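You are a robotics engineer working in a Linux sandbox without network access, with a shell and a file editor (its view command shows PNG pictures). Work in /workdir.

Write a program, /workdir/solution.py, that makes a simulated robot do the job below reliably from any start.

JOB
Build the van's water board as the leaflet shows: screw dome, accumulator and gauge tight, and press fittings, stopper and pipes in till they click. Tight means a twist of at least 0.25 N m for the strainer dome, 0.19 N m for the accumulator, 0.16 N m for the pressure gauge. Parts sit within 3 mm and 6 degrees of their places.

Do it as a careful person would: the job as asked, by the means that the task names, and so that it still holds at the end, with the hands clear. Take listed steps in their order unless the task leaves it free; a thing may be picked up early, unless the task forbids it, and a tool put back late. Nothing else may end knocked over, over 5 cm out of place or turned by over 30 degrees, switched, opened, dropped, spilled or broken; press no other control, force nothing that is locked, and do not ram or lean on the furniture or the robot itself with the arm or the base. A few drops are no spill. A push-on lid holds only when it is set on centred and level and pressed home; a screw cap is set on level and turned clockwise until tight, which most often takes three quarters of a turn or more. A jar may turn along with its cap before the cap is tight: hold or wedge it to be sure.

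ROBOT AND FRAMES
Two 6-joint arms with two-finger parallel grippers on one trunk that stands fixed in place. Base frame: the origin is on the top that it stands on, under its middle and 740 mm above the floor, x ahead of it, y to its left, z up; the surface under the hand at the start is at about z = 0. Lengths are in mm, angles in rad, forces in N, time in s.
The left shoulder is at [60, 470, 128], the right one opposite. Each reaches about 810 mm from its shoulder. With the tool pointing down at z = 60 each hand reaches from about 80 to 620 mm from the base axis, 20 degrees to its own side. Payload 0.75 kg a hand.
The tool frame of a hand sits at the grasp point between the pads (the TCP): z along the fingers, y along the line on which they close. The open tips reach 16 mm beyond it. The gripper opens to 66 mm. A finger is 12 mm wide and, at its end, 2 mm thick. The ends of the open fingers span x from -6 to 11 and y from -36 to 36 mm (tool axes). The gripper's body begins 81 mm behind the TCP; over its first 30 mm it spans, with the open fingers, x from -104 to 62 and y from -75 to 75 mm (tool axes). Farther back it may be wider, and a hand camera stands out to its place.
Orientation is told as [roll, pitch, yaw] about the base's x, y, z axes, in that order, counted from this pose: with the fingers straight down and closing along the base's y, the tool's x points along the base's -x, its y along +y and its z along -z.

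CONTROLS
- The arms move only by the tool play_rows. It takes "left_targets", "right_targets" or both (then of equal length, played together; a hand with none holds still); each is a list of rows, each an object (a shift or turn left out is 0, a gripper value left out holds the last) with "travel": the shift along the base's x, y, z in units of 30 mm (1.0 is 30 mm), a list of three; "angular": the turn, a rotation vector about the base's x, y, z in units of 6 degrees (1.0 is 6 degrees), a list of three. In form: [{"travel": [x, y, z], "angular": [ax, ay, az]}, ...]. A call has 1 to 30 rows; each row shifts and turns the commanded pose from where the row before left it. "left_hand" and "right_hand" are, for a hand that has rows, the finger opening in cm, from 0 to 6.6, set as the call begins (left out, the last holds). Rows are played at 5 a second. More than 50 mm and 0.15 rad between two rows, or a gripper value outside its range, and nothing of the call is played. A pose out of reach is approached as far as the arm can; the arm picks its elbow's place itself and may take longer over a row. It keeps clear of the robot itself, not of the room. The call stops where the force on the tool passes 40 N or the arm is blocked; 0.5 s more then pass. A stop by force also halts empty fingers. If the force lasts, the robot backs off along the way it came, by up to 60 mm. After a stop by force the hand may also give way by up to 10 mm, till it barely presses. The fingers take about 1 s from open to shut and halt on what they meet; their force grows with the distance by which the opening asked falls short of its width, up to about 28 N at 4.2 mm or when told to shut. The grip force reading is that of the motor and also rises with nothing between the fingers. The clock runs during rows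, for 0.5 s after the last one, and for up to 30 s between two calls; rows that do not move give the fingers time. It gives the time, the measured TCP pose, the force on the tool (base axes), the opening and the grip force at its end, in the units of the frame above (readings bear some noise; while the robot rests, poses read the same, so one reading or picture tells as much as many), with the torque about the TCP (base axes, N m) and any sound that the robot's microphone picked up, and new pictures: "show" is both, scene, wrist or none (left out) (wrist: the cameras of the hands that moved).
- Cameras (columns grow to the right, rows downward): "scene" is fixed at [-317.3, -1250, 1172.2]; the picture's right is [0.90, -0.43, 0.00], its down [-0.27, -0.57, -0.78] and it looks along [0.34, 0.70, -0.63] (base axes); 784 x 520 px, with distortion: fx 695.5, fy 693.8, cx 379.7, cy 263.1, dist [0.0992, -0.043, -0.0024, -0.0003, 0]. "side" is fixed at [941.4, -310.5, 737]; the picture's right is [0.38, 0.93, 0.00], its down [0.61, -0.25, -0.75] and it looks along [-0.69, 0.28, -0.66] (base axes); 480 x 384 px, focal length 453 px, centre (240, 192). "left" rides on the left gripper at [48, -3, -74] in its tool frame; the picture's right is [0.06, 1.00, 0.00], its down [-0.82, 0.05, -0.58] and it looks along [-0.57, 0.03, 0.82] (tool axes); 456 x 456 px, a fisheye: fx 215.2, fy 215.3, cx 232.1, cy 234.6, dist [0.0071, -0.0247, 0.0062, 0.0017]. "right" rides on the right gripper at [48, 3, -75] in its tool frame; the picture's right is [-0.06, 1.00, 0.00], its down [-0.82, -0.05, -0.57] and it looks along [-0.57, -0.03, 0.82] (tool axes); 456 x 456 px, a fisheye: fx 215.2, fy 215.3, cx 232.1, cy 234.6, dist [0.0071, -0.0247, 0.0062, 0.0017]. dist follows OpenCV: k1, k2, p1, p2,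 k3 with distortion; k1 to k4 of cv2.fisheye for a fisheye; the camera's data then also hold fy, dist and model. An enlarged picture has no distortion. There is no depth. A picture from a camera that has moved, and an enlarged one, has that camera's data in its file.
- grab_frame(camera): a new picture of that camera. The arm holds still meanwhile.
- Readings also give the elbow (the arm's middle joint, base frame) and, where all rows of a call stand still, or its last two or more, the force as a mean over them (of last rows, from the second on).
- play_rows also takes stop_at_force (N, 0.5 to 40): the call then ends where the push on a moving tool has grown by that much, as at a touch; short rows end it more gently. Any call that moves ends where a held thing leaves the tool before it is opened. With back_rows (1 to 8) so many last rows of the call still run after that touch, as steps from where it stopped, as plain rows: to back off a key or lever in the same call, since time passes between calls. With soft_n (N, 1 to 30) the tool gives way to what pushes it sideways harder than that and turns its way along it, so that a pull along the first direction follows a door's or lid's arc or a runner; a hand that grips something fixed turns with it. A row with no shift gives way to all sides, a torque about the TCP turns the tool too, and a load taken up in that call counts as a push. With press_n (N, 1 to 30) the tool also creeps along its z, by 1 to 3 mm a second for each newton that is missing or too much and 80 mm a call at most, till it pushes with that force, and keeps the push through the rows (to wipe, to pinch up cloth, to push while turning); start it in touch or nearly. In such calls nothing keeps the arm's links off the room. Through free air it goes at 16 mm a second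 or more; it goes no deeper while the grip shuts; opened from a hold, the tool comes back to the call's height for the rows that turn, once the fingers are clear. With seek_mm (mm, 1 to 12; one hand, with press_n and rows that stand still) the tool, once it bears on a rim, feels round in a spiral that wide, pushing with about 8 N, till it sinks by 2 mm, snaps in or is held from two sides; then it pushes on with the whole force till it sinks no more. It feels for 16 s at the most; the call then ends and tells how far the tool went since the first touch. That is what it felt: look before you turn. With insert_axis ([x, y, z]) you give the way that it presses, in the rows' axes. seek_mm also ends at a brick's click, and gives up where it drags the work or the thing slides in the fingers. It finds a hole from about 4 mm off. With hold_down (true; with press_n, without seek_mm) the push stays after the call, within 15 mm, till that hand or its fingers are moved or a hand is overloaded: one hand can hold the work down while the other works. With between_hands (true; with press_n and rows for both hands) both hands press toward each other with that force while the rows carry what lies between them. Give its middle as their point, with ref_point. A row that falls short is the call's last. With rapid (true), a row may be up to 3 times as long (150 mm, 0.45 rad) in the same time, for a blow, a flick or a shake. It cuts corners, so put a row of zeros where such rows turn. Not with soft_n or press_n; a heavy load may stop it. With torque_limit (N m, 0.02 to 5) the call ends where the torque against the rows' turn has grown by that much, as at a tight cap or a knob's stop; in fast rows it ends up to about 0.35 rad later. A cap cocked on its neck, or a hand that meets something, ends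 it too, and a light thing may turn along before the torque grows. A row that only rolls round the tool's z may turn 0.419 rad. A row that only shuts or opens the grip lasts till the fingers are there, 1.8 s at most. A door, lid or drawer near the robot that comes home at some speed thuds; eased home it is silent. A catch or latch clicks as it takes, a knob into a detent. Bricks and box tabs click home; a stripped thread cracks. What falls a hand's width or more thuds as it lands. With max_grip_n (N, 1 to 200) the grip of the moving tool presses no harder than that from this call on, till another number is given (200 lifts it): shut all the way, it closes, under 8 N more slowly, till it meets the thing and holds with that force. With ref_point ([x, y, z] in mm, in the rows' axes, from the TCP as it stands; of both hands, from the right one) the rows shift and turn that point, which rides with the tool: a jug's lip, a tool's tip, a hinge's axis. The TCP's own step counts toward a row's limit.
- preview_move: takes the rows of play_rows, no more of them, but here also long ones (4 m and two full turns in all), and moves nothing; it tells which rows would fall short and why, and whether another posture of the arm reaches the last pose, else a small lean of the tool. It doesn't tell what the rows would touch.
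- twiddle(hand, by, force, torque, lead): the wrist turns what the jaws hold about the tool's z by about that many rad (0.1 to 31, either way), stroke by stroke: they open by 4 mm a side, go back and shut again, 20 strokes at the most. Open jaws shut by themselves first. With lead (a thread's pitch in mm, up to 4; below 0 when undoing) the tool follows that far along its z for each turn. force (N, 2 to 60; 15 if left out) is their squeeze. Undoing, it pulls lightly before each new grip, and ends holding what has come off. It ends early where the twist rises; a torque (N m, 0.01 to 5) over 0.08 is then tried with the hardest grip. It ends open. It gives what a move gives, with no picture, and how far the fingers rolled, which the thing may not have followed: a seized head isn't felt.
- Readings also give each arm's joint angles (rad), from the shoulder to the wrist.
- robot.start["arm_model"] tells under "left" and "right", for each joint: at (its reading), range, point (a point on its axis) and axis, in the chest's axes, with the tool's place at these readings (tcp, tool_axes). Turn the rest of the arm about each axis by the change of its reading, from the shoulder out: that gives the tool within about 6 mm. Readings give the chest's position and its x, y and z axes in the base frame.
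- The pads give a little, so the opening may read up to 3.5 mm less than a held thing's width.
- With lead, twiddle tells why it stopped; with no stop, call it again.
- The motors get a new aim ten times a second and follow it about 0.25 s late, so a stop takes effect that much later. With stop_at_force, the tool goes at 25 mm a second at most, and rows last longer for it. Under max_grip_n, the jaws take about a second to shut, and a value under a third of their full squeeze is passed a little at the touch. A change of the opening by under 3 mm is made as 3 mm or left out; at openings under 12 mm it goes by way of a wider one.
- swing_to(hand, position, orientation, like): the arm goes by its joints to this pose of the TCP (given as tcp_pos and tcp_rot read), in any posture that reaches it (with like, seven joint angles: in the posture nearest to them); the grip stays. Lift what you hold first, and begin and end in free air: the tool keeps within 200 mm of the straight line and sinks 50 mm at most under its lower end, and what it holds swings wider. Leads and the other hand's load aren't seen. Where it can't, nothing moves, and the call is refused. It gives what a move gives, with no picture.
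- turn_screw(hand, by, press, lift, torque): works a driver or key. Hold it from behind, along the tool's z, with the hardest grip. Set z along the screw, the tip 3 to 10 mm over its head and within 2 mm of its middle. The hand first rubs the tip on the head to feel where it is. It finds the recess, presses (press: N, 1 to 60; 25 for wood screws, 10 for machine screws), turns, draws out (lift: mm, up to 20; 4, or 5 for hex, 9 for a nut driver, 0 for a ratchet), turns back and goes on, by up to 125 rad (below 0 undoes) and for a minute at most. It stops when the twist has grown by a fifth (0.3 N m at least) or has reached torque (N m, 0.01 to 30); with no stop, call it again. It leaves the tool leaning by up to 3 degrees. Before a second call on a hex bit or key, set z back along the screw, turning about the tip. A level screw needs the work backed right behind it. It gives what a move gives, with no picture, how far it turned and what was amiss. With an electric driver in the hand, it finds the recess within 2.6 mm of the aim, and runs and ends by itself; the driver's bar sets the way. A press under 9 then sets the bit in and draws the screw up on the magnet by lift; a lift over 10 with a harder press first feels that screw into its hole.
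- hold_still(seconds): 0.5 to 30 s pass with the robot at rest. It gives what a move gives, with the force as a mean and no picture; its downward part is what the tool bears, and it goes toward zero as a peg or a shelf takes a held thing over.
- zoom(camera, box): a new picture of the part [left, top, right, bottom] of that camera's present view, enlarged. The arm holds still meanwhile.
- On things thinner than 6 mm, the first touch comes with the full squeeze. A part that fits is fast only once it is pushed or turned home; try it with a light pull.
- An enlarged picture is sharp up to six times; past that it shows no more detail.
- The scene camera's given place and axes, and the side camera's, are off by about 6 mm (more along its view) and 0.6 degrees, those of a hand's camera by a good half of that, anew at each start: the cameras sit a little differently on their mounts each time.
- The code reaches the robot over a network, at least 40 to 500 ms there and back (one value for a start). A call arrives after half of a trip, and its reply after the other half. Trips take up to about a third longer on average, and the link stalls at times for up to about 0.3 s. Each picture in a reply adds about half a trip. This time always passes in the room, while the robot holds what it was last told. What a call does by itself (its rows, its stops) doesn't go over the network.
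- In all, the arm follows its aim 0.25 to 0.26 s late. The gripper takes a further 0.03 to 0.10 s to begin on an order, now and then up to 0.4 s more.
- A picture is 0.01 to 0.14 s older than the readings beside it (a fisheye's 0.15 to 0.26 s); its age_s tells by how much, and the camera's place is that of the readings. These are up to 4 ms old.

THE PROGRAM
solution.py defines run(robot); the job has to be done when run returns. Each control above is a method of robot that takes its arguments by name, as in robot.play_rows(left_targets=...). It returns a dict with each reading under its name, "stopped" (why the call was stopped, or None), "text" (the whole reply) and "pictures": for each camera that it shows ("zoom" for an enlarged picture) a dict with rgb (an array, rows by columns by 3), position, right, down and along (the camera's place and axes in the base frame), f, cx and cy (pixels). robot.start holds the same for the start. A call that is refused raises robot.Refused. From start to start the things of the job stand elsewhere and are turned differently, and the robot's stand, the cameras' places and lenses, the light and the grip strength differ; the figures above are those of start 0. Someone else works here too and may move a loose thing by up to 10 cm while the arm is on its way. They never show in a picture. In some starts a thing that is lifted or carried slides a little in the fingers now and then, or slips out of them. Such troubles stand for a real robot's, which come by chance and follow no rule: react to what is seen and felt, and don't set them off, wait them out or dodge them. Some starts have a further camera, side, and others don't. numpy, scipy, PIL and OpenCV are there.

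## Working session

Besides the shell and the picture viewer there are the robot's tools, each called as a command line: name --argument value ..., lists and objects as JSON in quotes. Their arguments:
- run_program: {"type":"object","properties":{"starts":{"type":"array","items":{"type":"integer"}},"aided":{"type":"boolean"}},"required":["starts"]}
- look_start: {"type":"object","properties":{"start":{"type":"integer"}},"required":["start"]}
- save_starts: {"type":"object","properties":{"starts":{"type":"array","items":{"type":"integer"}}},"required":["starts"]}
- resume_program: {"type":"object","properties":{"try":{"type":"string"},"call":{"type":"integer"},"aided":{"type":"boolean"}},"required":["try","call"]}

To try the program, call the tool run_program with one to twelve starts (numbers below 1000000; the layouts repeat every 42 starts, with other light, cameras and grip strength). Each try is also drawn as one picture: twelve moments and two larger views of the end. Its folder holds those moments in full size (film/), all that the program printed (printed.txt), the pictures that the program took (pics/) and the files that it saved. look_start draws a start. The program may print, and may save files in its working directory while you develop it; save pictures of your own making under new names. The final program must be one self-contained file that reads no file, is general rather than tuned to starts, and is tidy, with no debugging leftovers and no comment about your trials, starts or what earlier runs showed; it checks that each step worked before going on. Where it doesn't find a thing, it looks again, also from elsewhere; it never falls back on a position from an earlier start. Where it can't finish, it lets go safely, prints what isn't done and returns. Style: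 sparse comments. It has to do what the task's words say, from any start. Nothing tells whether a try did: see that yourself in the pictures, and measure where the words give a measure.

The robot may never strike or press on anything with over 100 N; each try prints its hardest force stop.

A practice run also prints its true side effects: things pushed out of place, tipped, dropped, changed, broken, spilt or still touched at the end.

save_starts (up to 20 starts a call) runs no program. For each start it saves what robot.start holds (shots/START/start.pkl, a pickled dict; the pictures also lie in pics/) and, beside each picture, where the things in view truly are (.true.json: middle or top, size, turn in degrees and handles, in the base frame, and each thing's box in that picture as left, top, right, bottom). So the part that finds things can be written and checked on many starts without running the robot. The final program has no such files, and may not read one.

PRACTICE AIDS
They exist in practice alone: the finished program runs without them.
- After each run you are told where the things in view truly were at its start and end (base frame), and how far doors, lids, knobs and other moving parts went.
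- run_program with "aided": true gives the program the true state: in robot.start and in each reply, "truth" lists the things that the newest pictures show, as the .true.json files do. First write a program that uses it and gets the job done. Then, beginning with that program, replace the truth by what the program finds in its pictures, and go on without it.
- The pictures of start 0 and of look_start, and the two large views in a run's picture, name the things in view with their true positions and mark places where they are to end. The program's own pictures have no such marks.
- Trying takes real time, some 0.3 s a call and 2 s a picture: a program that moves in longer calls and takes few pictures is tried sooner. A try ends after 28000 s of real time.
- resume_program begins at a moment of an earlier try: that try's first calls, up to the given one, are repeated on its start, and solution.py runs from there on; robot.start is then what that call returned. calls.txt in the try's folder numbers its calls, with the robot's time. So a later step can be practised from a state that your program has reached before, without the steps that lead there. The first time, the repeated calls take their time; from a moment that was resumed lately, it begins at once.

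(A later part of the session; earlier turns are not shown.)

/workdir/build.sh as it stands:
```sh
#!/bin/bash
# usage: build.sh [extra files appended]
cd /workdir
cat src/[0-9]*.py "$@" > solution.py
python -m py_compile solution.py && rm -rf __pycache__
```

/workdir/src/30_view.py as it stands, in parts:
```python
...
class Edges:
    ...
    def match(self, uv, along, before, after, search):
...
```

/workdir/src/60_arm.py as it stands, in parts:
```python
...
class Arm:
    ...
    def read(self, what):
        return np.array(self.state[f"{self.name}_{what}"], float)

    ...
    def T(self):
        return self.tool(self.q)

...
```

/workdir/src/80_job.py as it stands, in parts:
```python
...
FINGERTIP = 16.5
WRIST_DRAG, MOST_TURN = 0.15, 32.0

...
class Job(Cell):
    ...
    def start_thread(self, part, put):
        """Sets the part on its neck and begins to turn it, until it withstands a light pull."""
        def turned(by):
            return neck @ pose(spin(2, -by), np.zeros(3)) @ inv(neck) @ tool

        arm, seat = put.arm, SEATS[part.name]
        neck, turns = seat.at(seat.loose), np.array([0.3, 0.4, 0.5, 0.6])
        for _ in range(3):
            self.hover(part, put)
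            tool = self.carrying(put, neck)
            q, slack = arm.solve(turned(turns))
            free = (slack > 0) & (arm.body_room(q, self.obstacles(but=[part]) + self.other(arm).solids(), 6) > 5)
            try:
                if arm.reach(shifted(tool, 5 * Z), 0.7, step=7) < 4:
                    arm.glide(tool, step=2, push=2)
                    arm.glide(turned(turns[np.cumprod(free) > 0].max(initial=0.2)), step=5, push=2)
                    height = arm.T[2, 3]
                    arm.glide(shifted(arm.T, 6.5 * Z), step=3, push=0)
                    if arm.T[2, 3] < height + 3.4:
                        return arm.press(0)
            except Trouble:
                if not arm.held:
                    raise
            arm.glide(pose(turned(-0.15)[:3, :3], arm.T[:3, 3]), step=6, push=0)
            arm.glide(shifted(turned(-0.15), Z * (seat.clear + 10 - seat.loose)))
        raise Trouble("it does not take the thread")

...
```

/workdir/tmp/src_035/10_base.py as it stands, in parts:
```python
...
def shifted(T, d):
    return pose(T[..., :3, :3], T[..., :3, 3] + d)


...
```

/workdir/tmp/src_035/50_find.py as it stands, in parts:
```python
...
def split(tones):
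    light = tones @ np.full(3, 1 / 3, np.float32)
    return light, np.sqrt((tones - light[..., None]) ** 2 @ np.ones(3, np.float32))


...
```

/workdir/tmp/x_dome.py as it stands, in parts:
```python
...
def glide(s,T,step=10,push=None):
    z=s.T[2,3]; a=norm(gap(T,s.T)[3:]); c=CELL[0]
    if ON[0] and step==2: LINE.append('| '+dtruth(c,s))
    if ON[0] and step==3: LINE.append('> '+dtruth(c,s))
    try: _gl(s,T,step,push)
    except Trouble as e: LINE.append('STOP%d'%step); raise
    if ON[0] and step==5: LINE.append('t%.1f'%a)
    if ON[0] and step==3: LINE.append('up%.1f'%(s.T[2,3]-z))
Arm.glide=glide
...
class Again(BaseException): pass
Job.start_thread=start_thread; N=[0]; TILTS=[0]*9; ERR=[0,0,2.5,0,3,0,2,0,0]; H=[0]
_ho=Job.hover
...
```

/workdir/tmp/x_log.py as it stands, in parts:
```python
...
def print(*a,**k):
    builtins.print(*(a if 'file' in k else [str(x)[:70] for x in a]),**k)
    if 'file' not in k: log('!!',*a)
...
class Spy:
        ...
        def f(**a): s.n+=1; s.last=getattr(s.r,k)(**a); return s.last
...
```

```bash
cd /workdir; grep -n -B22 -m2 THREAD runs/048_start2018/dbg.txt | cut -c1-200
```

```text
136-  #93 t202 l3 [386.5 442.0 68.9] 6.0 F [1 0 4]
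137-  #94 t204 l6 [385.9 439.7 36.6] 5.9 F [1 0 2]
138-  #95 t206 l5 [385.8 439.1 36.6] 6.0 F [-1 1 4] w 50.6 33.1
139-  #96 t208 l6 tip [384.8 430.9 39.1] [.00 .28] F [0 1 -5] w 50.6 32.8
140-HOVER dome left tilt 10.0 at 30.0 open 66.0 [382.0 108.0 59.0] [.00 .00 1.0]
141-  #97 t213 l22 tip [381.4 110.7 117.3] [.01 -.01] F [-6 8 -4] w 50.6 33.0
142-  look33 l .88 [-.38 -.08 .18]
143-  #99 t217 r15 [430.1 -5.0 203.5] 46.8 F [-10 -8 -3]
144-  look34 r .88 [-.06 -.03 -.02]
145- hold [33, 34] [8.3 .46 1.2] [4.2 .27 1.9] [2.0 .34 .47 .03 1.6 -.15]
146-  #101 t219 l3 tip [382.1 107.4 101.9] [.00 .00] F [8 -8 0] w 50.6 33.0
147-  look35 l .86 [-.04 .07 .10]
148-  look36 r .89 [.01 .10 .04]
149- hold [35, 36] [4.4 .36 1.1] [4.5 .35 1.3] [.06 -.10 -.27 -.00 .62 -.00]
150-  #104 t223 l7 tip [383.8 106.8 65.6] [.00 .00] F [1 -1 2] w 50.6 32.6
151-  #105 t224 l2 tip [381.9 108.5 61.0] [-.00 -.01] F [8 -8 -1] w 50.6 33.0
152-  #106 t225 l2 tip [382.3 107.6 64.3] [-.00 .00] F [2 -5 -3] w 50.6 32.9
153-  #108 t226 l4 tip [380.8 110.1 57.7] [.01 -.00] F [-2 1 5] w 50.4 32.6
154-  #109 t230 l14 tip [382.0 110.2 57.7] [.00 .00] F [-4 5 2] w 50.4 32.0
155-  #111 t232 l4 tip [381.0 110.5 58.0] [.00 -.00] F [1 -3 -14] w 50.4 33.0
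156-  press 0
157-  #112 t233 l5 tip [381.1 110.8 57.9] [.00 -.00] F [6 -7 2] w 50.4 32.5
158:THREAD e0.0 l9 | 1,-2,7,2 t0.6 > 0,0,0,0 up0.3
--
180-  #128 t262 l5 [384.6 441.1 36.0] 7.3 F [-6 0 1] w 50.2 32.5
181-  #129 t264 l6 tip [383.6 432.1 38.7] [.01 .30] F [-1 1 -5] w 50.2 32.2
182-HOVER dome left tilt 10.0 at 30.0 open 66.0 [382.0 108.0 59.0] [.00 .00 1.0]
183-  #130 t269 l22 tip [383.6 106.5 121.2] [-.00 .01] F [-2 3 0] w 50.2 33.1
184-  look40 l .91 [.23 -.15 .07]
185-  #132 t273 r15 [431.7 -6.2 207.3] 46.6 F [-10 -8 -4]
186-  look41 r .90 [.11 -.09 -.15]
187- hold [40, 41] [14.2 .60 1.2] [-.17 -.00 2.3 .34 2.3 -.08]
188-  #134 t274 l3 tip [381.0 109.6 97.9] [.01 -.01] F [8 -8 -1] w 50.2 32.4
189-  #135 t276 l2 tip [380.7 106.8 101.7] [.00 .00] F [8 -10 -1] w 50.2 33.1
190-  look42 l .86 [.04 .08 -.06]
191-  look43 r .90 [.13 -.04 -.11]
192- hold [42, 43] [12.5 .52 1.5] [.22 -.37 .90 .32 .35 -.06]
193-  #138 t278 l7 tip [382.3 108.5 64.7] [-.01 .00] F [1 -1 2] w 50.2 32.4
194-  #139 t280 l2 tip [381.3 109.3 63.9] [.00 -.00] F [-7 7 -2] w 50.2 32.4
195-  #140 t281 l2 tip [382.7 107.5 64.7] [-.00 .00] F [-2 4 -1] w 50.2 32.7
196-  #141 t282 l2 tip [381.6 108.4 64.3] [.00 -.00] F [2 -2 2] w 50.2 32.3
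197-  #143 t283 l4 tip [381.7 108.7 57.6] [.00 -.00] F [2 -1 6] w 50.2 32.7
198-  #144 t287 l14 tip [381.7 107.8 57.1] [.01 .00] F [-3 3 2] w 50.2 32.8
199-  #146 t288 l4 tip [381.0 107.5 58.6] [.01 -.00] F [-3 0 -16] w 50.4 32.7
200-  press 0
201-  #147 t290 l5 tip [381.0 107.8 57.9] [.01 .00] F [4 -4 -1] w 50.4 33.1
202:THREAD e0.0 l9 | -1,1,7,1 t0.6 > -1,0,0,0 up1.5
```

```bash
cd /workdir; cat > tmp/t60.py <<'E'
import re,glob,sys
rows=[]
for d in sorted(glob.glob(f'runs/{sys.argv[1]}_*')):
    L=open(d+'/dbg.txt').read().split('\n'); last=0
    for i,l in enumerate(L):
        if l.startswith('THREAD'):
            atts=[a for a in l.split('|')[1:]]
            P=[]
            for x in L[last:i]:
                m=re.match(r'\s+#(\d+) t\d+ \w(\d+) tip \[(.*?)\] \[(.*?)\] F \[(.*?)\]',x)
                if m: P.append((int(m[1]),int(m[2]),[float(v) for v in m[3].split()],[float(v) for v in m[5].split()]))
            last=i; k=0
            for j in range(3,len(P)):
                if P[j][0]-P[j-1][0]==2 and P[j-1][0]-P[j-2][0]==1 and P[j-2][0]-P[j-3][0]==2 and P[j-1][2][2]<70 and k<len(atts):
                    a=atts[k]; k+=1
                    t=[int(v) for v in a.split('>')[1].split()[0].split(',')]
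                    rows.append((t[2]==0 and t[3]==0,round(P[j][2][2]-P[j-1][2][2],1),d[-4:],a,P[j-2][2][2],P[j-1][2][2],P[j][2][2],P[j-3][3][2],P[j-1][3][2],P[j][3][2]))
for r in sorted(rows): print(*r)
E
python tmp/t60.py 048
```

```text
False 1.6 2018  1,-2,6,7 t0.6 > -5,-5,4,2 up1.6 63.1 62.5 64.1 5.0 7.0 -5.0
False 2.7 2018  0,-1,5,4 t0.6 > 1,0,1,3 up2.8 59.4 59.6 62.3 2.0 0.0 -5.0
False 2.7 rt60  0,-4,5,2 t0.6 > -4,-4,2,3 up2.6 60.8 59.8 62.5 -2.0 5.0 -6.0
False 3.2 2018  2,1,7,5 t0.6 > 2,0,2,5 up3.2 59.7 60.0 63.2 1.0 1.0 -4.0
False 3.4 2033  3,-4,3,0 t0.6 > -3,-7,3,1 up3.4 63.8 63.6 67.0 4.0 7.0 -4.0
False 3.6 rt60  1,-2,6,4 t0.6 > 1,-1,1,4 up3.5  59.0 58.7 62.3 0.0 1.0 -5.0
False 3.7 2018  -4,-2,7,4 t0.6 > 2,6,4,3 up3.7  63.0 62.6 66.3 -1.0 4.0 -5.0
False 3.7 2021  4,-2,6,2 t0.2 > 4,-5,4,1 up3.6  61.0 61.2 64.9 2.0 3.0 -5.0
False 3.7 rt60  -2,-2,5,3 t0.6 > -3,-1,3,0 up3.7  61.8 60.9 64.6 -4.0 4.0 -4.0
False 4.0 rt60  -2,-1,6,5 t0.6 > 0,2,1,5 up4.0  58.7 58.9 62.9 -1.0 2.0 -5.0
False 4.6 2021  2,-2,9,9 t0.6 > 3,-1,2,9 up4.6 57.7 57.9 62.5 2.0 0.0 -5.0
False 4.7 2018  -4,-2,4,1 t0.6 > -1,1,1,4 up4.7  62.9 61.3 66.0 2.0 2.0 -5.0
False 4.7 2021  4,-1,7,2 t0.2 > 4,-5,3,1 up4.7  60.9 61.1 65.8 -1.0 3.0 -4.0
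False 4.7 rt60  2,-3,7,1 t0.6 > 0,-4,3,1 up4.7  60.1 60.4 65.1 -1.0 3.0 -5.0
False 4.8 2018  2,0,5,5 t0.6 > 0,-2,1,4 up4.8  59.4 59.5 64.3 0.0 2.0 -4.0
False 4.9 2018  -2,-2,5,6 t0.6 > 0,4,3,1 up5.0  62.5 62.3 67.2 5.0 2.0 -5.0
False 4.9 2021  3,-1,7,2 t0.6 > 1,-1,2,5 up4.9  58.8 59.1 64.0 2.0 1.0 -5.0
False 5.1 2018  2,0,6,1 t0.6 > 1,-1,1,4 up5.1  59.5 59.6 64.7 2.0 4.0 -5.0
False 5.4 2018  2,-1,7,2 t0.6 > 0,-1,1,3 up5.4 57.8 58.1 63.5 1.0 4.0 -5.0
False 5.6 2018  2,0,7,3 t0.6 > 0,-1,1,3 up5.6  58.2 58.5 64.1 4.0 4.0 -4.0
False 5.7 rt60  -1,-3,6,3 t0.6 > -1,-1,2,5 up5.8  60.5 59.2 64.9 -2.0 2.0 -4.0
False 5.7 rt60  -2,-1,5,2 t0.6 > -2,3,2,6 up5.8  60.0 60.2 65.9 -1.0 1.0 -5.0
False 5.9 2033  1,-3,7,2 t0.6 > -3,-3,4,1 up6.0  60.0 59.5 65.4 -2.0 2.0 -4.0
False 6.3 rt60  -3,-6,10,2 t0.6 > -6,-2,4,2 up6.3 58.8 57.1 63.4 2.0 0.0 -4.0
False 6.8 rt60  -1,-4,5,2 t0.6 > -4,-1,3,1 up6.7 63.1 62.9 69.7 0.0 6.0 -2.0
False 7.2 rt60  2,-2,6,3 t0.6 > 1,-1,1,3 up7.2 58.9 59.0 66.2 0.0 1.0 -5.0
False 8.2 2021  2,-2,6,5 t0.6 > 1,-2,2,6 up8.3  59.3 59.4 67.6 0.0 2.0 -1.0
True 0.0 2033  0,-1,7,1 t0.2 > -1,0,0,0 up0.0 57.9 57.8 57.8 -3.0 2.0 -12.0
True 0.0 2033  1,1,7,1 t0.6 > 0,0,0,0 up0.0 57.6 57.4 57.4 3.0 3.0 -14.0
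True 0.1 2033  -3,0,6,1 t0.2 > 0,0,0,0 up0.1 60.0 59.9 60.0 -1.0 2.0 -15.0
True 0.1 2033  2,-1,7,1 t0.2 > 0,0,0,0 up0.1 57.1 57.0 57.1 -2.0 2.0 -14.0
True 0.1 rt60  2,0,6,1 t0.4 > 0,0,0,0 up0.1 59.6 59.6 59.7 -6.0 3.0 -10.0
True 0.2 rt60  -2,-1,6,1 t0.6 > -1,0,0,0 up0.2 57.3 57.2 57.4 2.0 0.0 -14.0
True 0.2 rt60  0,-1,6,1 t0.6 > 0,0,0,0 up0.2 59.3 57.3 57.5 -1.0 0.0 -14.0
True 0.2 rt60  0,1,7,1 t0.6 > 0,0,0,0 up0.2 57.6 57.5 57.7 4.0 -1.0 -15.0
True 0.3 2018  1,-2,7,2 t0.6 > 0,0,0,0 up0.3 57.7 57.7 58.0 -3.0 2.0 -14.0
True 0.5 2021  0,0,5,2 t0.2 > 0,0,0,0 up0.5 58.8 58.5 59.0 -1.0 2.0 -14.0
True 0.5 rt60  1,-1,5,2 t0.6 > 0,0,0,0 up0.5 58.5 58.2 58.7 -2.0 -2.0 -14.0
True 0.5 rt60  1,-1,6,2 t0.4 > 0,0,0,0 up0.5 58.4 58.4 58.9 -1.0 0.0 -13.0
True 0.7 2018  0,0,6,4 t0.6 > 0,1,0,0 up0.8 58.0 58.0 58.7 3.0 -1.0 -13.0
True 0.9 2018  -1,-1,6,1 t0.6 > 0,0,0,0 up0.9 59.1 58.9 59.8 3.0 1.0 -16.0
True 0.9 2033  2,1,5,1 t0.2 > 0,0,0,0 up0.9 57.6 57.4 58.3 -2.0 1.0 -15.0
True 1.0 rt60  0,1,6,1 t0.4 > 0,0,0,0 up1.1 59.6 59.5 60.5 -4.0 2.0 -16.0
True 1.1 2021  -2,0,5,2 t0.6 > 0,1,0,0 up1.1 57.6 57.6 58.7 -1.0 -1.0 -15.0
True 1.1 rt60  1,1,4,1 t0.4 > 0,0,0,0 up1.1 58.9 58.7 59.8 -4.0 -1.0 -18.0
True 1.3 2021  0,-1,6,0 t0.2 > 0,0,0,0 up1.3 58.0 57.9 59.2 -4.0 0.0 -17.0
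True 1.4 2033  0,-1,7,1 t0.2 > 0,0,0,0 up1.4 57.4 57.3 58.7 3.0 -1.0 -13.0
True 1.5 2018  -1,1,7,1 t0.6 > -1,0,0,0 up1.5 57.6 57.1 58.6 2.0 2.0 -16.0
True 1.5 2021  0,1,7,3 t0.6 > -1,0,0,0 up1.5 58.2 58.0 59.5 3.0 1.0 -13.0
True 1.6 2018  0,-3,5,6 t0.6 > -1,0,0,0 up1.6 64.0 60.2 61.8 -2.0 2.0 -10.0
True 1.6 2021  0,-1,5,0 t0.6 > 0,0,0,0 up1.6 58.1 58.0 59.6 1.0 0.0 -12.0
True 1.8 2033  2,-2,7,1 t0.6 > 0,0,0,0 up1.8 56.9 56.4 58.2 -3.0 0.0 -13.0
True 1.9 2021  4,-1,7,2 t0.2 > 0,-1,0,0 up1.9 59.5 58.9 60.8 1.0 2.0 -15.0
True 2.0 2021  -1,-2,9,15 t0.6 > 0,0,0,0 up2.0 60.4 56.4 58.4 8.0 7.0 -4.0
True 2.1 2018  -1,-1,6,4 t0.6 > 0,0,0,0 up2.1 58.4 58.1 60.2 -4.0 2.0 -12.0
True 2.5 2033  1,0,6,1 t0.2 > 0,0,0,0 up2.6 57.8 57.7 60.2 -2.0 -2.0 -14.0
True 2.6 2021  -2,1,5,2 t0.2 > 0,0,0,0 up2.6 58.8 58.7 61.3 -3.0 0.0 -15.0
True 2.8 2021  0,-1,5,1 t0.2 > 1,-1,0,0 up2.8 58.5 58.5 61.3 2.0 1.0 -12.0
True 4.8 rt60  1,-3,6,2 t0.6 > 0,0,0,0 up4.8  58.4 58.2 63.0 -4.0 1.0 -13.0
True 5.8 rt60  2,-3,6,2 t0.6 > 0,-1,0,0 up5.8  62.0 59.1 64.9 -2.0 -1.0 -14.0
```

```bash
cd /workdir; cat > tmp/t61.py <<'E'
import re,glob,sys,collections,numpy as np
for d in sorted(glob.glob('runs/03*/dbg.txt')):
    L=open(d).read().split('\n'); prev={}; out=collections.defaultdict(list)
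    for x in L:
        m=re.match(r'\s+#(\d+) t\d+ (\w)(\d+) (tip )?\[(.*?)\] .*?F \[(.*?)\]',x)
        if m:
            p=np.array([float(v) for v in m[5].split()]); f=[float(v) for v in m[6].split()]
            q=prev.get(m[2]); prev[m[2]]=(p,m[4])
            if q and q[1]==m[4] and p[2]-q[0][2]>10 and np.hypot(*(p-q[0])[:2])<0.3*(p[2]-q[0][2]) and np.hypot(p[0]-382,p[1]-108)<25: out[m[2]].append(int(f[2]))
    if out: print(d[5:-8],dict(out))
E
python tmp/t61.py | tail -40
```

```text
033_start60 {'l': [-5]}
034_start102 {'l': [-5, -4, -4, -4]}
034_start68 {'l': [-4, -5, -4, -4]}
034_start69 {'l': [-4, -3, -4, -4, -4]}
034_start72 {'l': [-3, 0, -4]}
034_start76 {'l': [-4, -5, -4, -4]}
034_start77 {'l': [-4, -4, -4]}
034_start78 {'l': [-4, -5, -4, -5]}
034_start79 {'l': [-4, -4, -5, -4]}
034_start80 {'l': [-5, -4, -4, -4, -4]}
034_start82 {'l': [-5, -4, -4, -4, -3, -5]}
034_start83 {'l': [-4, -4, -4, -3]}
034_start87 {'l': [-4, -4, -4, -4]}
036_start1023 {'l': [-4, -4, -5]}
036_start1031 {'l': [-5, -5, -4, -4, 0, -4]}
```

```bash
cd /workdir; python - <<'E'
p='src/80_job.py'; s=open(p).read()
s=s.replace("""                    height = arm.T[2, 3]
                    arm.glide(shifted(arm.T, 6.5 * Z), step=3, push=0)
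                    if arm.T[2, 3] < height + 3.4:
""","""                    arm.glide(shifted(arm.T, 6.5 * Z), step=3, push=0)
                    if -arm.read("wrist_force")[2] > ARM_DRAG + 3:
""")
s=s.replace("WRIST_DRAG, MOST_TURN = 0.15, 32.0","ARM_DRAG, WRIST_DRAG, MOST_TURN = 5.5, 0.15, 32.0")
open(p,'w').write(s)
p='tmp/x_dome.py'; s=open(p).read()
s=s.replace("LINE.append('up%.1f'%(s.T[2,3]-z))","LINE.append('up%.1f F%.0f'%(s.T[2,3]-z,s.read('wrist_force')[2]))")
s=s.replace("ERR=[0,0,2.5,0,3,0,2,0,0]","ERR=[0,0,0,2.5,0,0,2,0,0]")
open(p,'w').write(s)
E
./build.sh tmp/x_log.py tmp/x_dome.py
```

```text
(no output)
```

run_program --starts '[2016,2020,2024,2028]' --aided true

```text
start 2016: the program ran to its end; ended at 761 s after 490 calls; force stops 0; side effects: none; picture: runs/049_start2016/film.png
truly, at the start (base frame, mm): dome seal middle [325.0, 230.0, 19.0], turned -90.0 degrees; strainer screen middle [199.0, -32.0, 31.0], turned 141.0 degrees; strainer dome middle [327.0, 314.0, 34.0], turned -34.0 degrees; accumulator middle [241.0, 249.0, 36.0], turned -14.0 degrees; pressure gauge middle [336.0, 420.0, 23.0], turned -108.0 degrees; check fitting middle [441.0, -384.0, 21.0], turned -84.0 degrees; pipe tail middle [380.0, -320.0, 49.0], turned -90.0 degrees; check fitting middle [331.0, -408.0, 21.0], turned -161.0 degrees; pipe tail middle [380.0, -390.0, 49.0], turned -90.0 degrees; check fitting middle [304.0, -247.0, 21.0], turned 148.0 degrees; pipe tail middle [380.0, -250.0, 49.0], turned -90.0 degrees; port stopper middle [180.0, -413.0, 13.0], turned 103.0 degrees; manifold plate middle [340.0, -20.0, 36.0], turned -90.0 degrees; water kit board middle [330.0, -20.0, 15.0], turned -90.0 degrees; water board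 leaflet middle [607.0, 32.0, 133.0], turned -89.0 degrees
truly, at the end (base frame, mm): dome seal middle [382.0, 88.0, 51.0], turned 90.0 degrees; strainer screen middle [381.0, 89.0, 73.0], turned -132.0 degrees; strainer dome middle [381.0, 89.0, 84.0], turned -91.0 degrees; accumulator middle [241.0, 249.0, 36.0], turned -14.0 degrees; pressure gauge middle [336.0, 420.0, 23.0], turned -108.0 degrees; check fitting middle [441.0, -384.0, 21.0], turned -84.0 degrees; pipe tail middle [380.0, -320.0, 49.0], turned -90.0 degrees; check fitting middle [331.0, -408.0, 21.0], turned -161.0 degrees; pipe tail middle [380.0, -390.0, 49.0], turned -90.0 degrees; check fitting middle [304.0, -247.0, 21.0], turned 148.0 degrees; pipe tail middle [380.0, -250.0, 49.0], turned -90.0 degrees; port stopper middle [180.0, -413.0, 13.0], turned 104.0 degrees; manifold plate middle [339.0, -19.0, 36.0], turned -90.0 degrees; water kit board middle [330.0, -20.0, 15.0], turned -90.0 degrees; water board leaflet middle [607.0, 32.0, 133.0], turned -89.0 degrees
e0.0 l0 | 0,-1,6,1 t0.4 > -1,0,0,0 up1.1 F-16
e0.0 l0 | 1,-2,5,2 t0.5 > 2,0,1,4 up4.8 F-5 | 2,0,5,5 t0.5 > 2,0,1,4 up5.6 F-4 | 3,1,6,5 t0.5 > 0,0,0,0 up2.9 F-13
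e0.0 l0 | 0,-1,5,2 t0.5 > 0,0,0,0 up3.2 F-13
e2.5 l0 | 3,0,6,2 t0.5 > 1,0,1,4 up7.0 F-5 | 3,0,4,3 t0.5 > 1,0,1,3 up7.3 F-5 | 3,0,5,5 t0.5 > 2,-1,1,5 up5.4 F-4
dome: it does not take the thread
e2.5 l0 | 2,-1,6,2 t0.6 > 0,0,0,0 up0.3 F-9
e0.0 l0 | 0,-2,7,1 t0.6 > -1,1,0,0 up0.1 F-11
e0.0 l0 | -1,0,6,2 t0.6 > -1,1,0,0 up1.2 F-14
e2.0 l0 | -2,-2,7,1 t0.6 > -1,1,0,0 up0.2 F-13
e0.0 l0 | -1,-1,5,2 t0.6 > 0,0,0,0 up1.9 F-13
e0.0 l0 | -1,-2,5,3 t0.6 > 0,0,0,0 up1.8 F-14

start 2020: the program ran to its end; ended at 646 s after 403 calls; force stops 0; side effects: none; picture: runs/049_start2020/film.png
truly, at the start (base frame, mm): dome seal middle [325.0, 230.0, 19.0], turned -90.0 degrees; strainer screen middle [217.0, 201.0, 31.0], turned -56.0 degrees; strainer dome middle [230.0, 335.0, 34.0], turned 104.0 degrees; accumulator middle [410.0, 230.0, 81.0], turned -90.0 degrees; pressure gauge middle [306.0, 353.0, 32.0], turned 135.0 degrees; check fitting middle [398.0, -464.0, 14.0], turned -18.0 degrees; pipe tail middle [380.0, -320.0, 49.0], turned -90.0 degrees; check fitting middle [422.0, -385.0, 21.0], turned -33.0 degrees; pipe tail middle [380.0, -390.0, 49.0], turned -90.0 degrees; check fitting middle [309.0, -307.0, 21.0], turned -28.0 degrees; pipe tail middle [380.0, -250.0, 49.0], turned -90.0 degrees; port stopper middle [291.0, -224.0, 20.0], turned 180.0 degrees; manifold plate middle [340.0, -20.0, 36.0], turned -90.0 degrees; water kit board middle [330.0, -20.0, 15.0], turned -90.0 degrees; water board leaflet middle [607.0, 38.0, 133.0], turned -89.0 degrees
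truly, at the end (base frame, mm): dome seal middle [382.0, 89.0, 52.0], turned 164.0 degrees; strainer screen middle [381.0, 89.0, 73.0], turned 57.0 degrees; strainer dome middle [381.0, 89.0, 84.0], turned 72.0 degrees; accumulator middle [410.0, 230.0, 81.0], turned -90.0 degrees; pressure gauge middle [306.0, 353.0, 32.0], turned 135.0 degrees; check fitting middle [398.0, -464.0, 14.0], turned -15.0 degrees; pipe tail middle [380.0, -320.0, 49.0], turned -90.0 degrees; check fitting middle [422.0, -385.0, 21.0], turned -33.0 degrees; pipe tail middle [380.0, -390.0, 49.0], turned -90.0 degrees; check fitting middle [309.0, -306.0, 21.0], turned -28.0 degrees; pipe tail middle [380.0, -250.0, 49.0], turned -90.0 degrees; port stopper middle [291.0, -224.0, 20.0], turned 180.0 degrees; manifold plate middle [340.0, -19.0, 36.0], turned -90.0 degrees; water kit board middle [330.0, -20.0, 15.0], turned -90.0 degrees; water board leaflet middle [607.0, 38.0, 133.0], turned -89.0 degrees; wire spool middle [870.0, 10.0, 193.0], turned 90.0 degrees
truly, parts that move: label printer cover turns from 0 (shut) to 110 (open) degrees: -0 at the start, -0 to -0 on the way, -0 at the end
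e0.0 l0 | 1,-1,6,2 t0.5 > 0,0,0,0 up0.2 F-10
e0.0 l0 | 0,-1,7,1 t0.5 > -1,0,0,0 up0.1 F-13
e0.0 l0 | 0,0,7,2 t0.5 > -1,0,0,0 up0.1 F-12
e2.5 l0 | -1,-3,6,2 t0.6 > 0,0,0,0 up1.7 F-14
e0.0 l0 | 2,0,5,3 t0.5 > 0,0,0,0 up0.2 F-12
e0.0 l0 | 0,0,6,2 t0.5 > -1,0,0,0 up0.2 F-12
e2.0 l0 | 2,1,5,4 t0.5 > -1,-4,3,1 up5.0 F-4 | 2,1,4,3 t0.5 > 0,0,0,0 up0.4 F-14
e0.0 l0 | 0,-1,7,2 t0.5 > -1,0,0,0 up0.0 F-14
e0.0 l0 | 1,-2,7,2 t0.5 > -1,0,0,0 up0.0 F-13

start 2024: the program ran to its end; ended at 1037 s after 523 calls; force stops 0; side effects: none; picture: runs/049_start2024/film.png
truly, at the start (base frame, mm): dome seal middle [348.0, 229.0, 36.0], turned -87.0 degrees; strainer screen middle [245.0, 195.0, 31.0], turned -170.0 degrees; strainer dome middle [419.0, 407.0, 34.0], turned 152.0 degrees; accumulator middle [597.0, 254.0, 27.0], turned 174.0 degrees; pressure gauge middle [365.0, 230.0, 28.0], turned 1.0 degrees; check fitting middle [138.0, -168.0, 12.0], turned 1.0 degrees; pipe tail middle [380.0, -320.0, 49.0], turned -90.0 degrees; check fitting middle [211.0, -299.0, 21.0], turned 46.0 degrees; pipe tail middle [380.0, -390.0, 49.0], turned -90.0 degrees; check fitting middle [440.0, -339.0, 21.0], turned 1.0 degrees; pipe tail middle [380.0, -250.0, 49.0], turned -90.0 degrees; port stopper middle [171.0, -49.0, 11.0], turned 164.0 degrees; manifold plate middle [340.0, -20.0, 36.0], turned -90.0 degrees; water kit board middle [330.0, -20.0, 15.0], turned -90.0 degrees; water board leaflet middle [591.0, -41.0, 133.0], turned -90.0 degrees
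truly, at the end (base frame, mm): dome seal middle [381.0, 89.0, 51.0], turned -168.0 degrees; strainer screen middle [381.0, 89.0, 73.0], turned -51.0 degrees; strainer dome middle [381.0, 89.0, 84.0], turned 22.0 degrees; accumulator middle [597.0, 254.0, 27.0], turned 174.0 degrees; pressure gauge middle [368.0, 218.0, 26.0], turned -38.0 degrees; check fitting middle [138.0, -168.0, 12.0], turned 1.0 degrees; pipe tail middle [380.0, -320.0, 49.0], turned -90.0 degrees; check fitting middle [213.0, -296.0, 21.0], turned 53.0 degrees; pipe tail middle [380.0, -390.0, 49.0], turned -90.0 degrees; check fitting middle [443.0, -337.0, 21.0], turned 13.0 degrees; pipe tail middle [380.0, -250.0, 49.0], turned -90.0 degrees; port stopper middle [171.0, -49.0, 11.0], turned 164.0 degrees; manifold plate middle [339.0, -19.0, 36.0], turned -90.0 degrees; water kit board middle [330.0, -20.0, 15.0], turned -90.0 degrees; water board leaflet middle [591.0, -41.0, 133.0], turned -90.0 degrees
truly, parts that move: label printer cover turns from 0 (shut) to 110 (open) degrees: -0 at the start, -0 to -0 on the way, -0 at the end
e0.0 l0 | 0,0,7,1 t0.5 > 0,0,0,0 up1.2 F-13
e0.0 l0 | 1,-1,6,3 t0.5 > 0,0,0,0 up2.8 F-14
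e0.0 l0 | 0,-1,4,1 t0.5 > 0,0,0,0 up0.4 F-17
e2.5 l0 | 2,2,6,2 t0.5 > 1,-1,1,3 up5.0 F-6 | 2,1,6,4 t0.6 > 1,-1,1,3 up6.9 F-3 | 1,1,8,4 t0.5 > 1,0,1,4 up5.5 F-4
dome: it does not take the thread
e2.5 l0 | 0,1,5,1 t0.6 > 0,0,0,0 up1.5 F-18
e0.0 l9 | 0,-2,7,3 t0.6 > 0,0,0,0 up0.5 F-16
e0.0 l9 | 1,0,5,3 t0.6 > 0,0,0,0 up1.6 F-13
e2.0 l9 | 1,-3,6,4 t0.6 > 1,0,1,3 up2.9 F-5 | 0,-1,5,4 t0.6 > -2,0,1,5 up3.9 F-4 | -2,-1,4,4 t0.6 > 0,0,0,0 up1.5 F-12
e0.0 l9 | 0,0,4,4 t0.6 > 0,0,0,0 up1.8 F-14
e0.0 l9 | 1,-1,6,2 t0.6 > 0,0,0,0 up0.2 F-13

start 2028: the program ran to its end; ended at 968 s after 511 calls; force stops 2, the hardest at 40 N; side effects: none; picture: runs/049_start2028/film.png
truly, at the start (base frame, mm): dome seal middle [325.0, 180.0, 19.0], turned -90.0 degrees; strainer screen middle [163.0, 116.0, 15.0], turned -88.0 degrees; strainer dome middle [176.0, 226.0, 31.0], turned -61.0 degrees; accumulator middle [494.0, 146.0, 29.0], turned -9.0 degrees; pressure gauge middle [211.0, 322.0, 32.0], turned -38.0 degrees; check fitting middle [314.0, -345.0, 21.0], turned -23.0 degrees; pipe tail middle [380.0, -370.0, 49.0], turned -90.0 degrees; check fitting middle [326.0, -440.0, 21.0], turned 59.0 degrees; pipe tail middle [380.0, -440.0, 49.0], turned -90.0 degrees; check fitting middle [356.0, -485.0, 21.0], turned -66.0 degrees; pipe tail middle [380.0, -300.0, 49.0], turned -90.0 degrees; port stopper middle [446.0, -320.0, 20.0], turned -80.0 degrees; manifold plate middle [340.0, -70.0, 36.0], turned -90.0 degrees; water kit board middle [330.0, -70.0, 15.0], turned -90.0 degrees; water board leaflet middle [607.0, -71.0, 133.0], turned -91.0 degrees
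truly, at the end (base frame, mm): dome seal middle [381.0, 39.0, 51.0], turned 90.0 degrees; strainer screen middle [381.0, 40.0, 73.0], turned -20.0 degrees; strainer dome middle [381.0, 39.0, 84.0], turned 81.0 degrees; accumulator middle [495.0, 145.0, 28.0], turned -8.0 degrees; pressure gauge middle [211.0, 322.0, 32.0], turned -38.0 degrees; check fitting middle [315.0, -342.0, 21.0], turned 59.0 degrees; pipe tail middle [380.0, -369.0, 49.0], turned -90.0 degrees; check fitting middle [329.0, -441.0, 21.0], turned -23.0 degrees; pipe tail middle [380.0, -439.0, 49.0], turned -90.0 degrees; check fitting middle [356.0, -487.0, 21.0], turned -87.0 degrees; pipe tail middle [380.0, -299.0, 49.0], turned -90.0 degrees; port stopper middle [448.0, -320.0, 20.0], turned -9.0 degrees; manifold plate middle [339.0, -69.0, 36.0], turned -90.0 degrees; water kit board middle [330.0, -70.0, 15.0], turned -90.0 degrees; water board leaflet middle [608.0, -71.0, 133.0], turned -91.0 degrees
e0.0 l9 | 0,1,7,1 t0.6 > 0,2,1,5 up5.0 F-5 | 0,0,7,1 t0.6 > 0,0,0,0 up1.8 F-13
e0.0 l9 | 1,-2,6,4 t0.6 > 0,-2,1,4 up2.9 F-4 | 2,-3,7,3 STOP2 | 2,-2,6,5 t0.6 > 0,-2,1,5 up6.6 F-6
dome: it does not take the thread
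e0.0 l10 | -1,0,5,1 t0.2 > 0,0,0,0 up0.1 F-12
e0.0 l10 | 0,-4,3,0 t0.2 > 0,0,0,0 up3.7 F-5 | 2,2,7,7 t0.2 > 1,2,1,5 up3.9 F-5 | 1,1,4,7 t0.2 > 0,0,0,0 up0.4 F-16
dome: stopped in row 12 (left hand): the force on the tool passed its 
e2.5 l9 | 1,-1,3,5 t0.5 > 1,-1,1,3 up3.7 F-6 | -1,-1,6,5 t0.5 > 0,0,0,0 up0.1 F-13
e0.0 l9 | -1,-1,5,3 t0.5 > 0,0,0,0 up2.1 F-15
e0.0 l9 | 0,1,5,1 t0.5 > 0,0,0,0 up1.1 F-13
e2.0 l9 | -1,-1,5,4 t0.5 > 0,0,0,0 up2.4 F-14
e0.0 l9 | -1,1,5,4 t0.5 > 0,0,0,0 up0.3 F-15
e0.0 l9 | -2,1,5,5 t0.5 > 0,0,0,0 up0.9 F-11
```

```bash
cd /workdir; grep -n -B14 -A8 "passed its" runs/049_start2028/dbg.txt | cut -c1-330; grep -n -A30 "THREAD e0.0 l9 | 0,1,7,1" runs/049_start2028/dbg.txt | head -0
```

```text
212-HOVER dome left tilt 10.0 at 30.0 open 66.0 [382.0 108.0 59.0] [.00 .00 1.0]
213-  #160 t339 l3 tip [382.0 107.7 120.0] [-.00 .00] F [-2 0 -4] w 50.0 32.8
214-  look48 l .88 [-.10 -.07 .17]
215-  #162 t341 r2 [432.7 -6.5 201.4] 46.9 F [10 6 0]
216-  look49 r .87 [-.04 -.04 .02]
217- hold [48, 49] [9.2 .35 2.1] [5.7 .26 2.4] [1.5 -.06 -.05 .05 .62 -.08]
218-  #164 t343 l3 tip [382.5 107.8 103.0] [-.00 .00] F [1 -2 2] w 50.0 32.3
219-  look50 l .82 [.08 .05 -.14]
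220-  look51 r .87 [-.04 -.06 .03]
221- hold [50, 51] [13.4 .41 2.1] [7.0 .29 2.3] [.41 -.06 -1.0 .08 .59 -.01]
222-  #167 t347 l7 tip [381.0 107.8 64.4] [.00 -.00] F [0 0 2] w 50.0 32.9
223-  #168 t348 l2 tip [383.1 107.8 62.6] [-.00 -.00] F [7 -8 -2] w 50.0 32.4
224-  #169 t350 l2 tip [382.3 108.5 63.3] [-.00 -.00] F [6 -9 -2] w 50.0 32.9
225-  #170 t351 l2 tip [382.1 107.3 65.8] [-.00 .00] F [-7 9 -2] w 50.0 32.8
226:  #172 t353 l5 tip [380.5 109.2 59.8] [.01 -.00] F [-4 5 -2] w 50.0 33.1 stopped in row 4 (left hand): the force on the tool passed its limit at 40 N (the readings are from after the stop); the commanded pose is now the measured one
227-  #173 t354 l4 tip [382.9 106.4 70.7] [-.02 .02] F [8 -10 -1] w 50.0 32.3
228-  #174 t356 l5 tip [384.5 104.6 116.2] [-.02 .02] F [-4 3 -4] w 50.0 32.8
229-HOVER dome left tilt 10.0 at 30.0 open 66.0 [382.0 108.0 59.0] [.00 .00 1.0]
230-  #175 t358 l3 tip [382.3 107.3 121.8] [-.00 .00] F [-6 8 -3] w 50.0 32.8
231-  look52 l .85 [-.25 .08 .15]
232-  #177 t359 r2 [431.6 -4.0 197.9] 46.9 F [-9 -6 -2]
233-  look53 r .88 [.02 .01 -.06]
234- hold [52, 53] [7.1 .34 1.7] [6.5 .30 2.0] [.00 .00 .00 .00 .00 .00]
--
361-  #284 t539 l3 tip [381.9 107.8 101.6] [-.00 -.00] F [8 -11 2] w 48.8 28.7
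362-  look78 l .91 [.02 -.06 -.04]
363-  look79 r .82 [.03 -.05 .02]
364- hold [78, 79] [25.2 .43 3.8] [27.5 .45 3.7] [.33 .11 -.23 -.13 .37 -.04]
365-  #287 t543 l7 tip [381.1 107.0 66.2] [.00 .01] F [0 -1 3] w 48.8 29.6
366-  #288 t544 l2 tip [382.5 109.2 63.8] [-.00 -.01] F [-7 10 -2] w 48.8 28.9
367-  #289 t546 l2 tip [382.7 108.6 63.5] [-.00 -.00] F [8 -8 0] w 48.8 29.5
368-  #290 t547 l2 tip [381.5 108.0 64.6] [.00 -.00] F [-8 11 0] w 48.8 29.2
369-  #292 t549 l4 tip [381.6 107.3 61.2] [-.00 .00] F [0 1 7] w 48.8 28.7
370-  #293 t551 l5 tip [380.6 106.3 60.1] [.00 .01] F [-8 7 3] w 48.8 28.1
371-  #295 t553 l4 tip [380.5 106.3 60.5] [.00 .01] F [-5 4 -16] w 48.8 28.3
372-  press 0
373-  #296 t554 l5 tip [380.5 106.4 60.3] [.00 .01] F [-1 0 -2] w 48.8 28.4
374-THREAD e0.0 l10 | 0,-4,3,0 t0.2 > 0,0,0,0 up3.7 F-5 | 2,2,7,7 t0.2 > 1,2,1,5 up3.9 F-5 | 1,1,4,7 t0.2 > 0,0,0,0 up0.4 F-16
375:  #297 t558 l14 tip [381.0 102.9 62.7] [-.01 .02] F [-6 7 -2] w 45.2 31.5 stopped in row 12 (left hand): the force on the tool passed its limit at 40 N (the readings are from after the stop); the commanded pose is now the measured one
376:!! dome: stopped in row 12 (left hand): the force on the tool passed its limit at 40 N (the readings are from after the stop); the commanded pose is now the measured one
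377-  #298 t560 l5 tip [385.2 98.6 106.1] [-.03 .04] F [0 1 -6] w 45.2 31.4
378-SET_DOWN dome left tilt 2.6 at 30.1 open 66.0 [178.9 297.2 6.2] [-.24 .00 .97]
379-  #299 t563 r15 [365.8 -431.7 332.7] 11.2 F [5 1 4]
380-  #300 t567 l16 tip [178.9 297.9 41.3] [-.23 .01] F [1 0 3] w 45.2 31.1
381-  look80 l .71 [.78 .15 .35]
382- hold [80] [.47 .10 1.1] [9.4 .40 1.5] [.00 .00 .00 .00 .00 .00]
383-  #302 t570 l5 tip [178.9 297.1 11.9] [-.23 .00] F [1 0 3] w 45.2 31.3
384-  #303 t571 l2 tip [179.6 297.1 7.9] [-.24 -.00] F [2 1 9] w 45.2 30.4
```

```bash
cd /workdir; grep -o "passed its limit at [0-9]* N" runs/0[345]*/dbg.txt | sort | uniq -c; ls runs/049_start2028 | grep -v "^v" | head
```

```text
      3 runs/049_start2028/dbg.txt:passed its limit at 40 N
calls.txt
dbg.txt
film
film.png
pics
printed.txt
solution.py
```

```bash
cd /workdir; ./build.sh; python - <<'E'
import re,collections
s=open('solution.py').read()
names=re.findall(r'^\s*(?:def|class) (\w+)',s,re.M)+re.findall(r'\b([A-Z][A-Z_]{2,})\b',s)
c=collections.Counter(re.findall(r'\w+',s))
print([n for n in set(names) if c[n]<2]); print(len(s.split('\n')), max(map(len,s.split('\n'))))
print([l for l in s.split('\n') if 'print(' in l or 'open(' in l or 'truth' in l or l.startswith(('import','from'))])
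E
grep -n "#" solution.py; cp solution.py tmp/sol_050.py; rm -rf tmp/src_050; cp -r src tmp/src_050
```

```text
['INTER_AREA', 'INTER_LINEAR', 'MORPH_OPEN', 'INTER_CUBIC', 'TCP']
1918 124
['import contextlib', 'import copy', 'import itertools', 'import re', 'from typing import NamedTuple', 'import cv2', 'import numpy as np', 'from scipy.sparse.csgraph import dijkstra', 'from scipy.spatial import ConvexHull', 'from scipy.spatial.transform import Rotation', '                print(f"{part.name}: {trouble}")', '        print("Not done: " + ", ".join(undone) if undone else "The water board is built.")']
14:# ---------------------------------------------------------------- geometry
104:# ---------------------------------------------------------------- shapes
303:# ---------------------------------------------------------------- pictures
520:# ---------------------------------------------------------------- the kit
648:# ---------------------------------------------------------------- finding things
816:# ---------------------------------------------------------------- the arms
825:# Expected size of the model's errors: joint zeros, sag of three joints, place of the base, camera mount.
829:# A joint is a spring (N mm per rad) that droops under the arm's weight and sticks within its play.
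1140:# ---------------------------------------------------------------- the work cell
1145:# Places (x, distance from the middle, z), tilts and rolls of a hand that looks over its half of the bench.
1380:# ---------------------------------------------------------------- choosing grasps
1382:# Where the pads may meet a part: (height along its axis, offset from it, thickness, cost).
1540:# ---------------------------------------------------------------- the job
```

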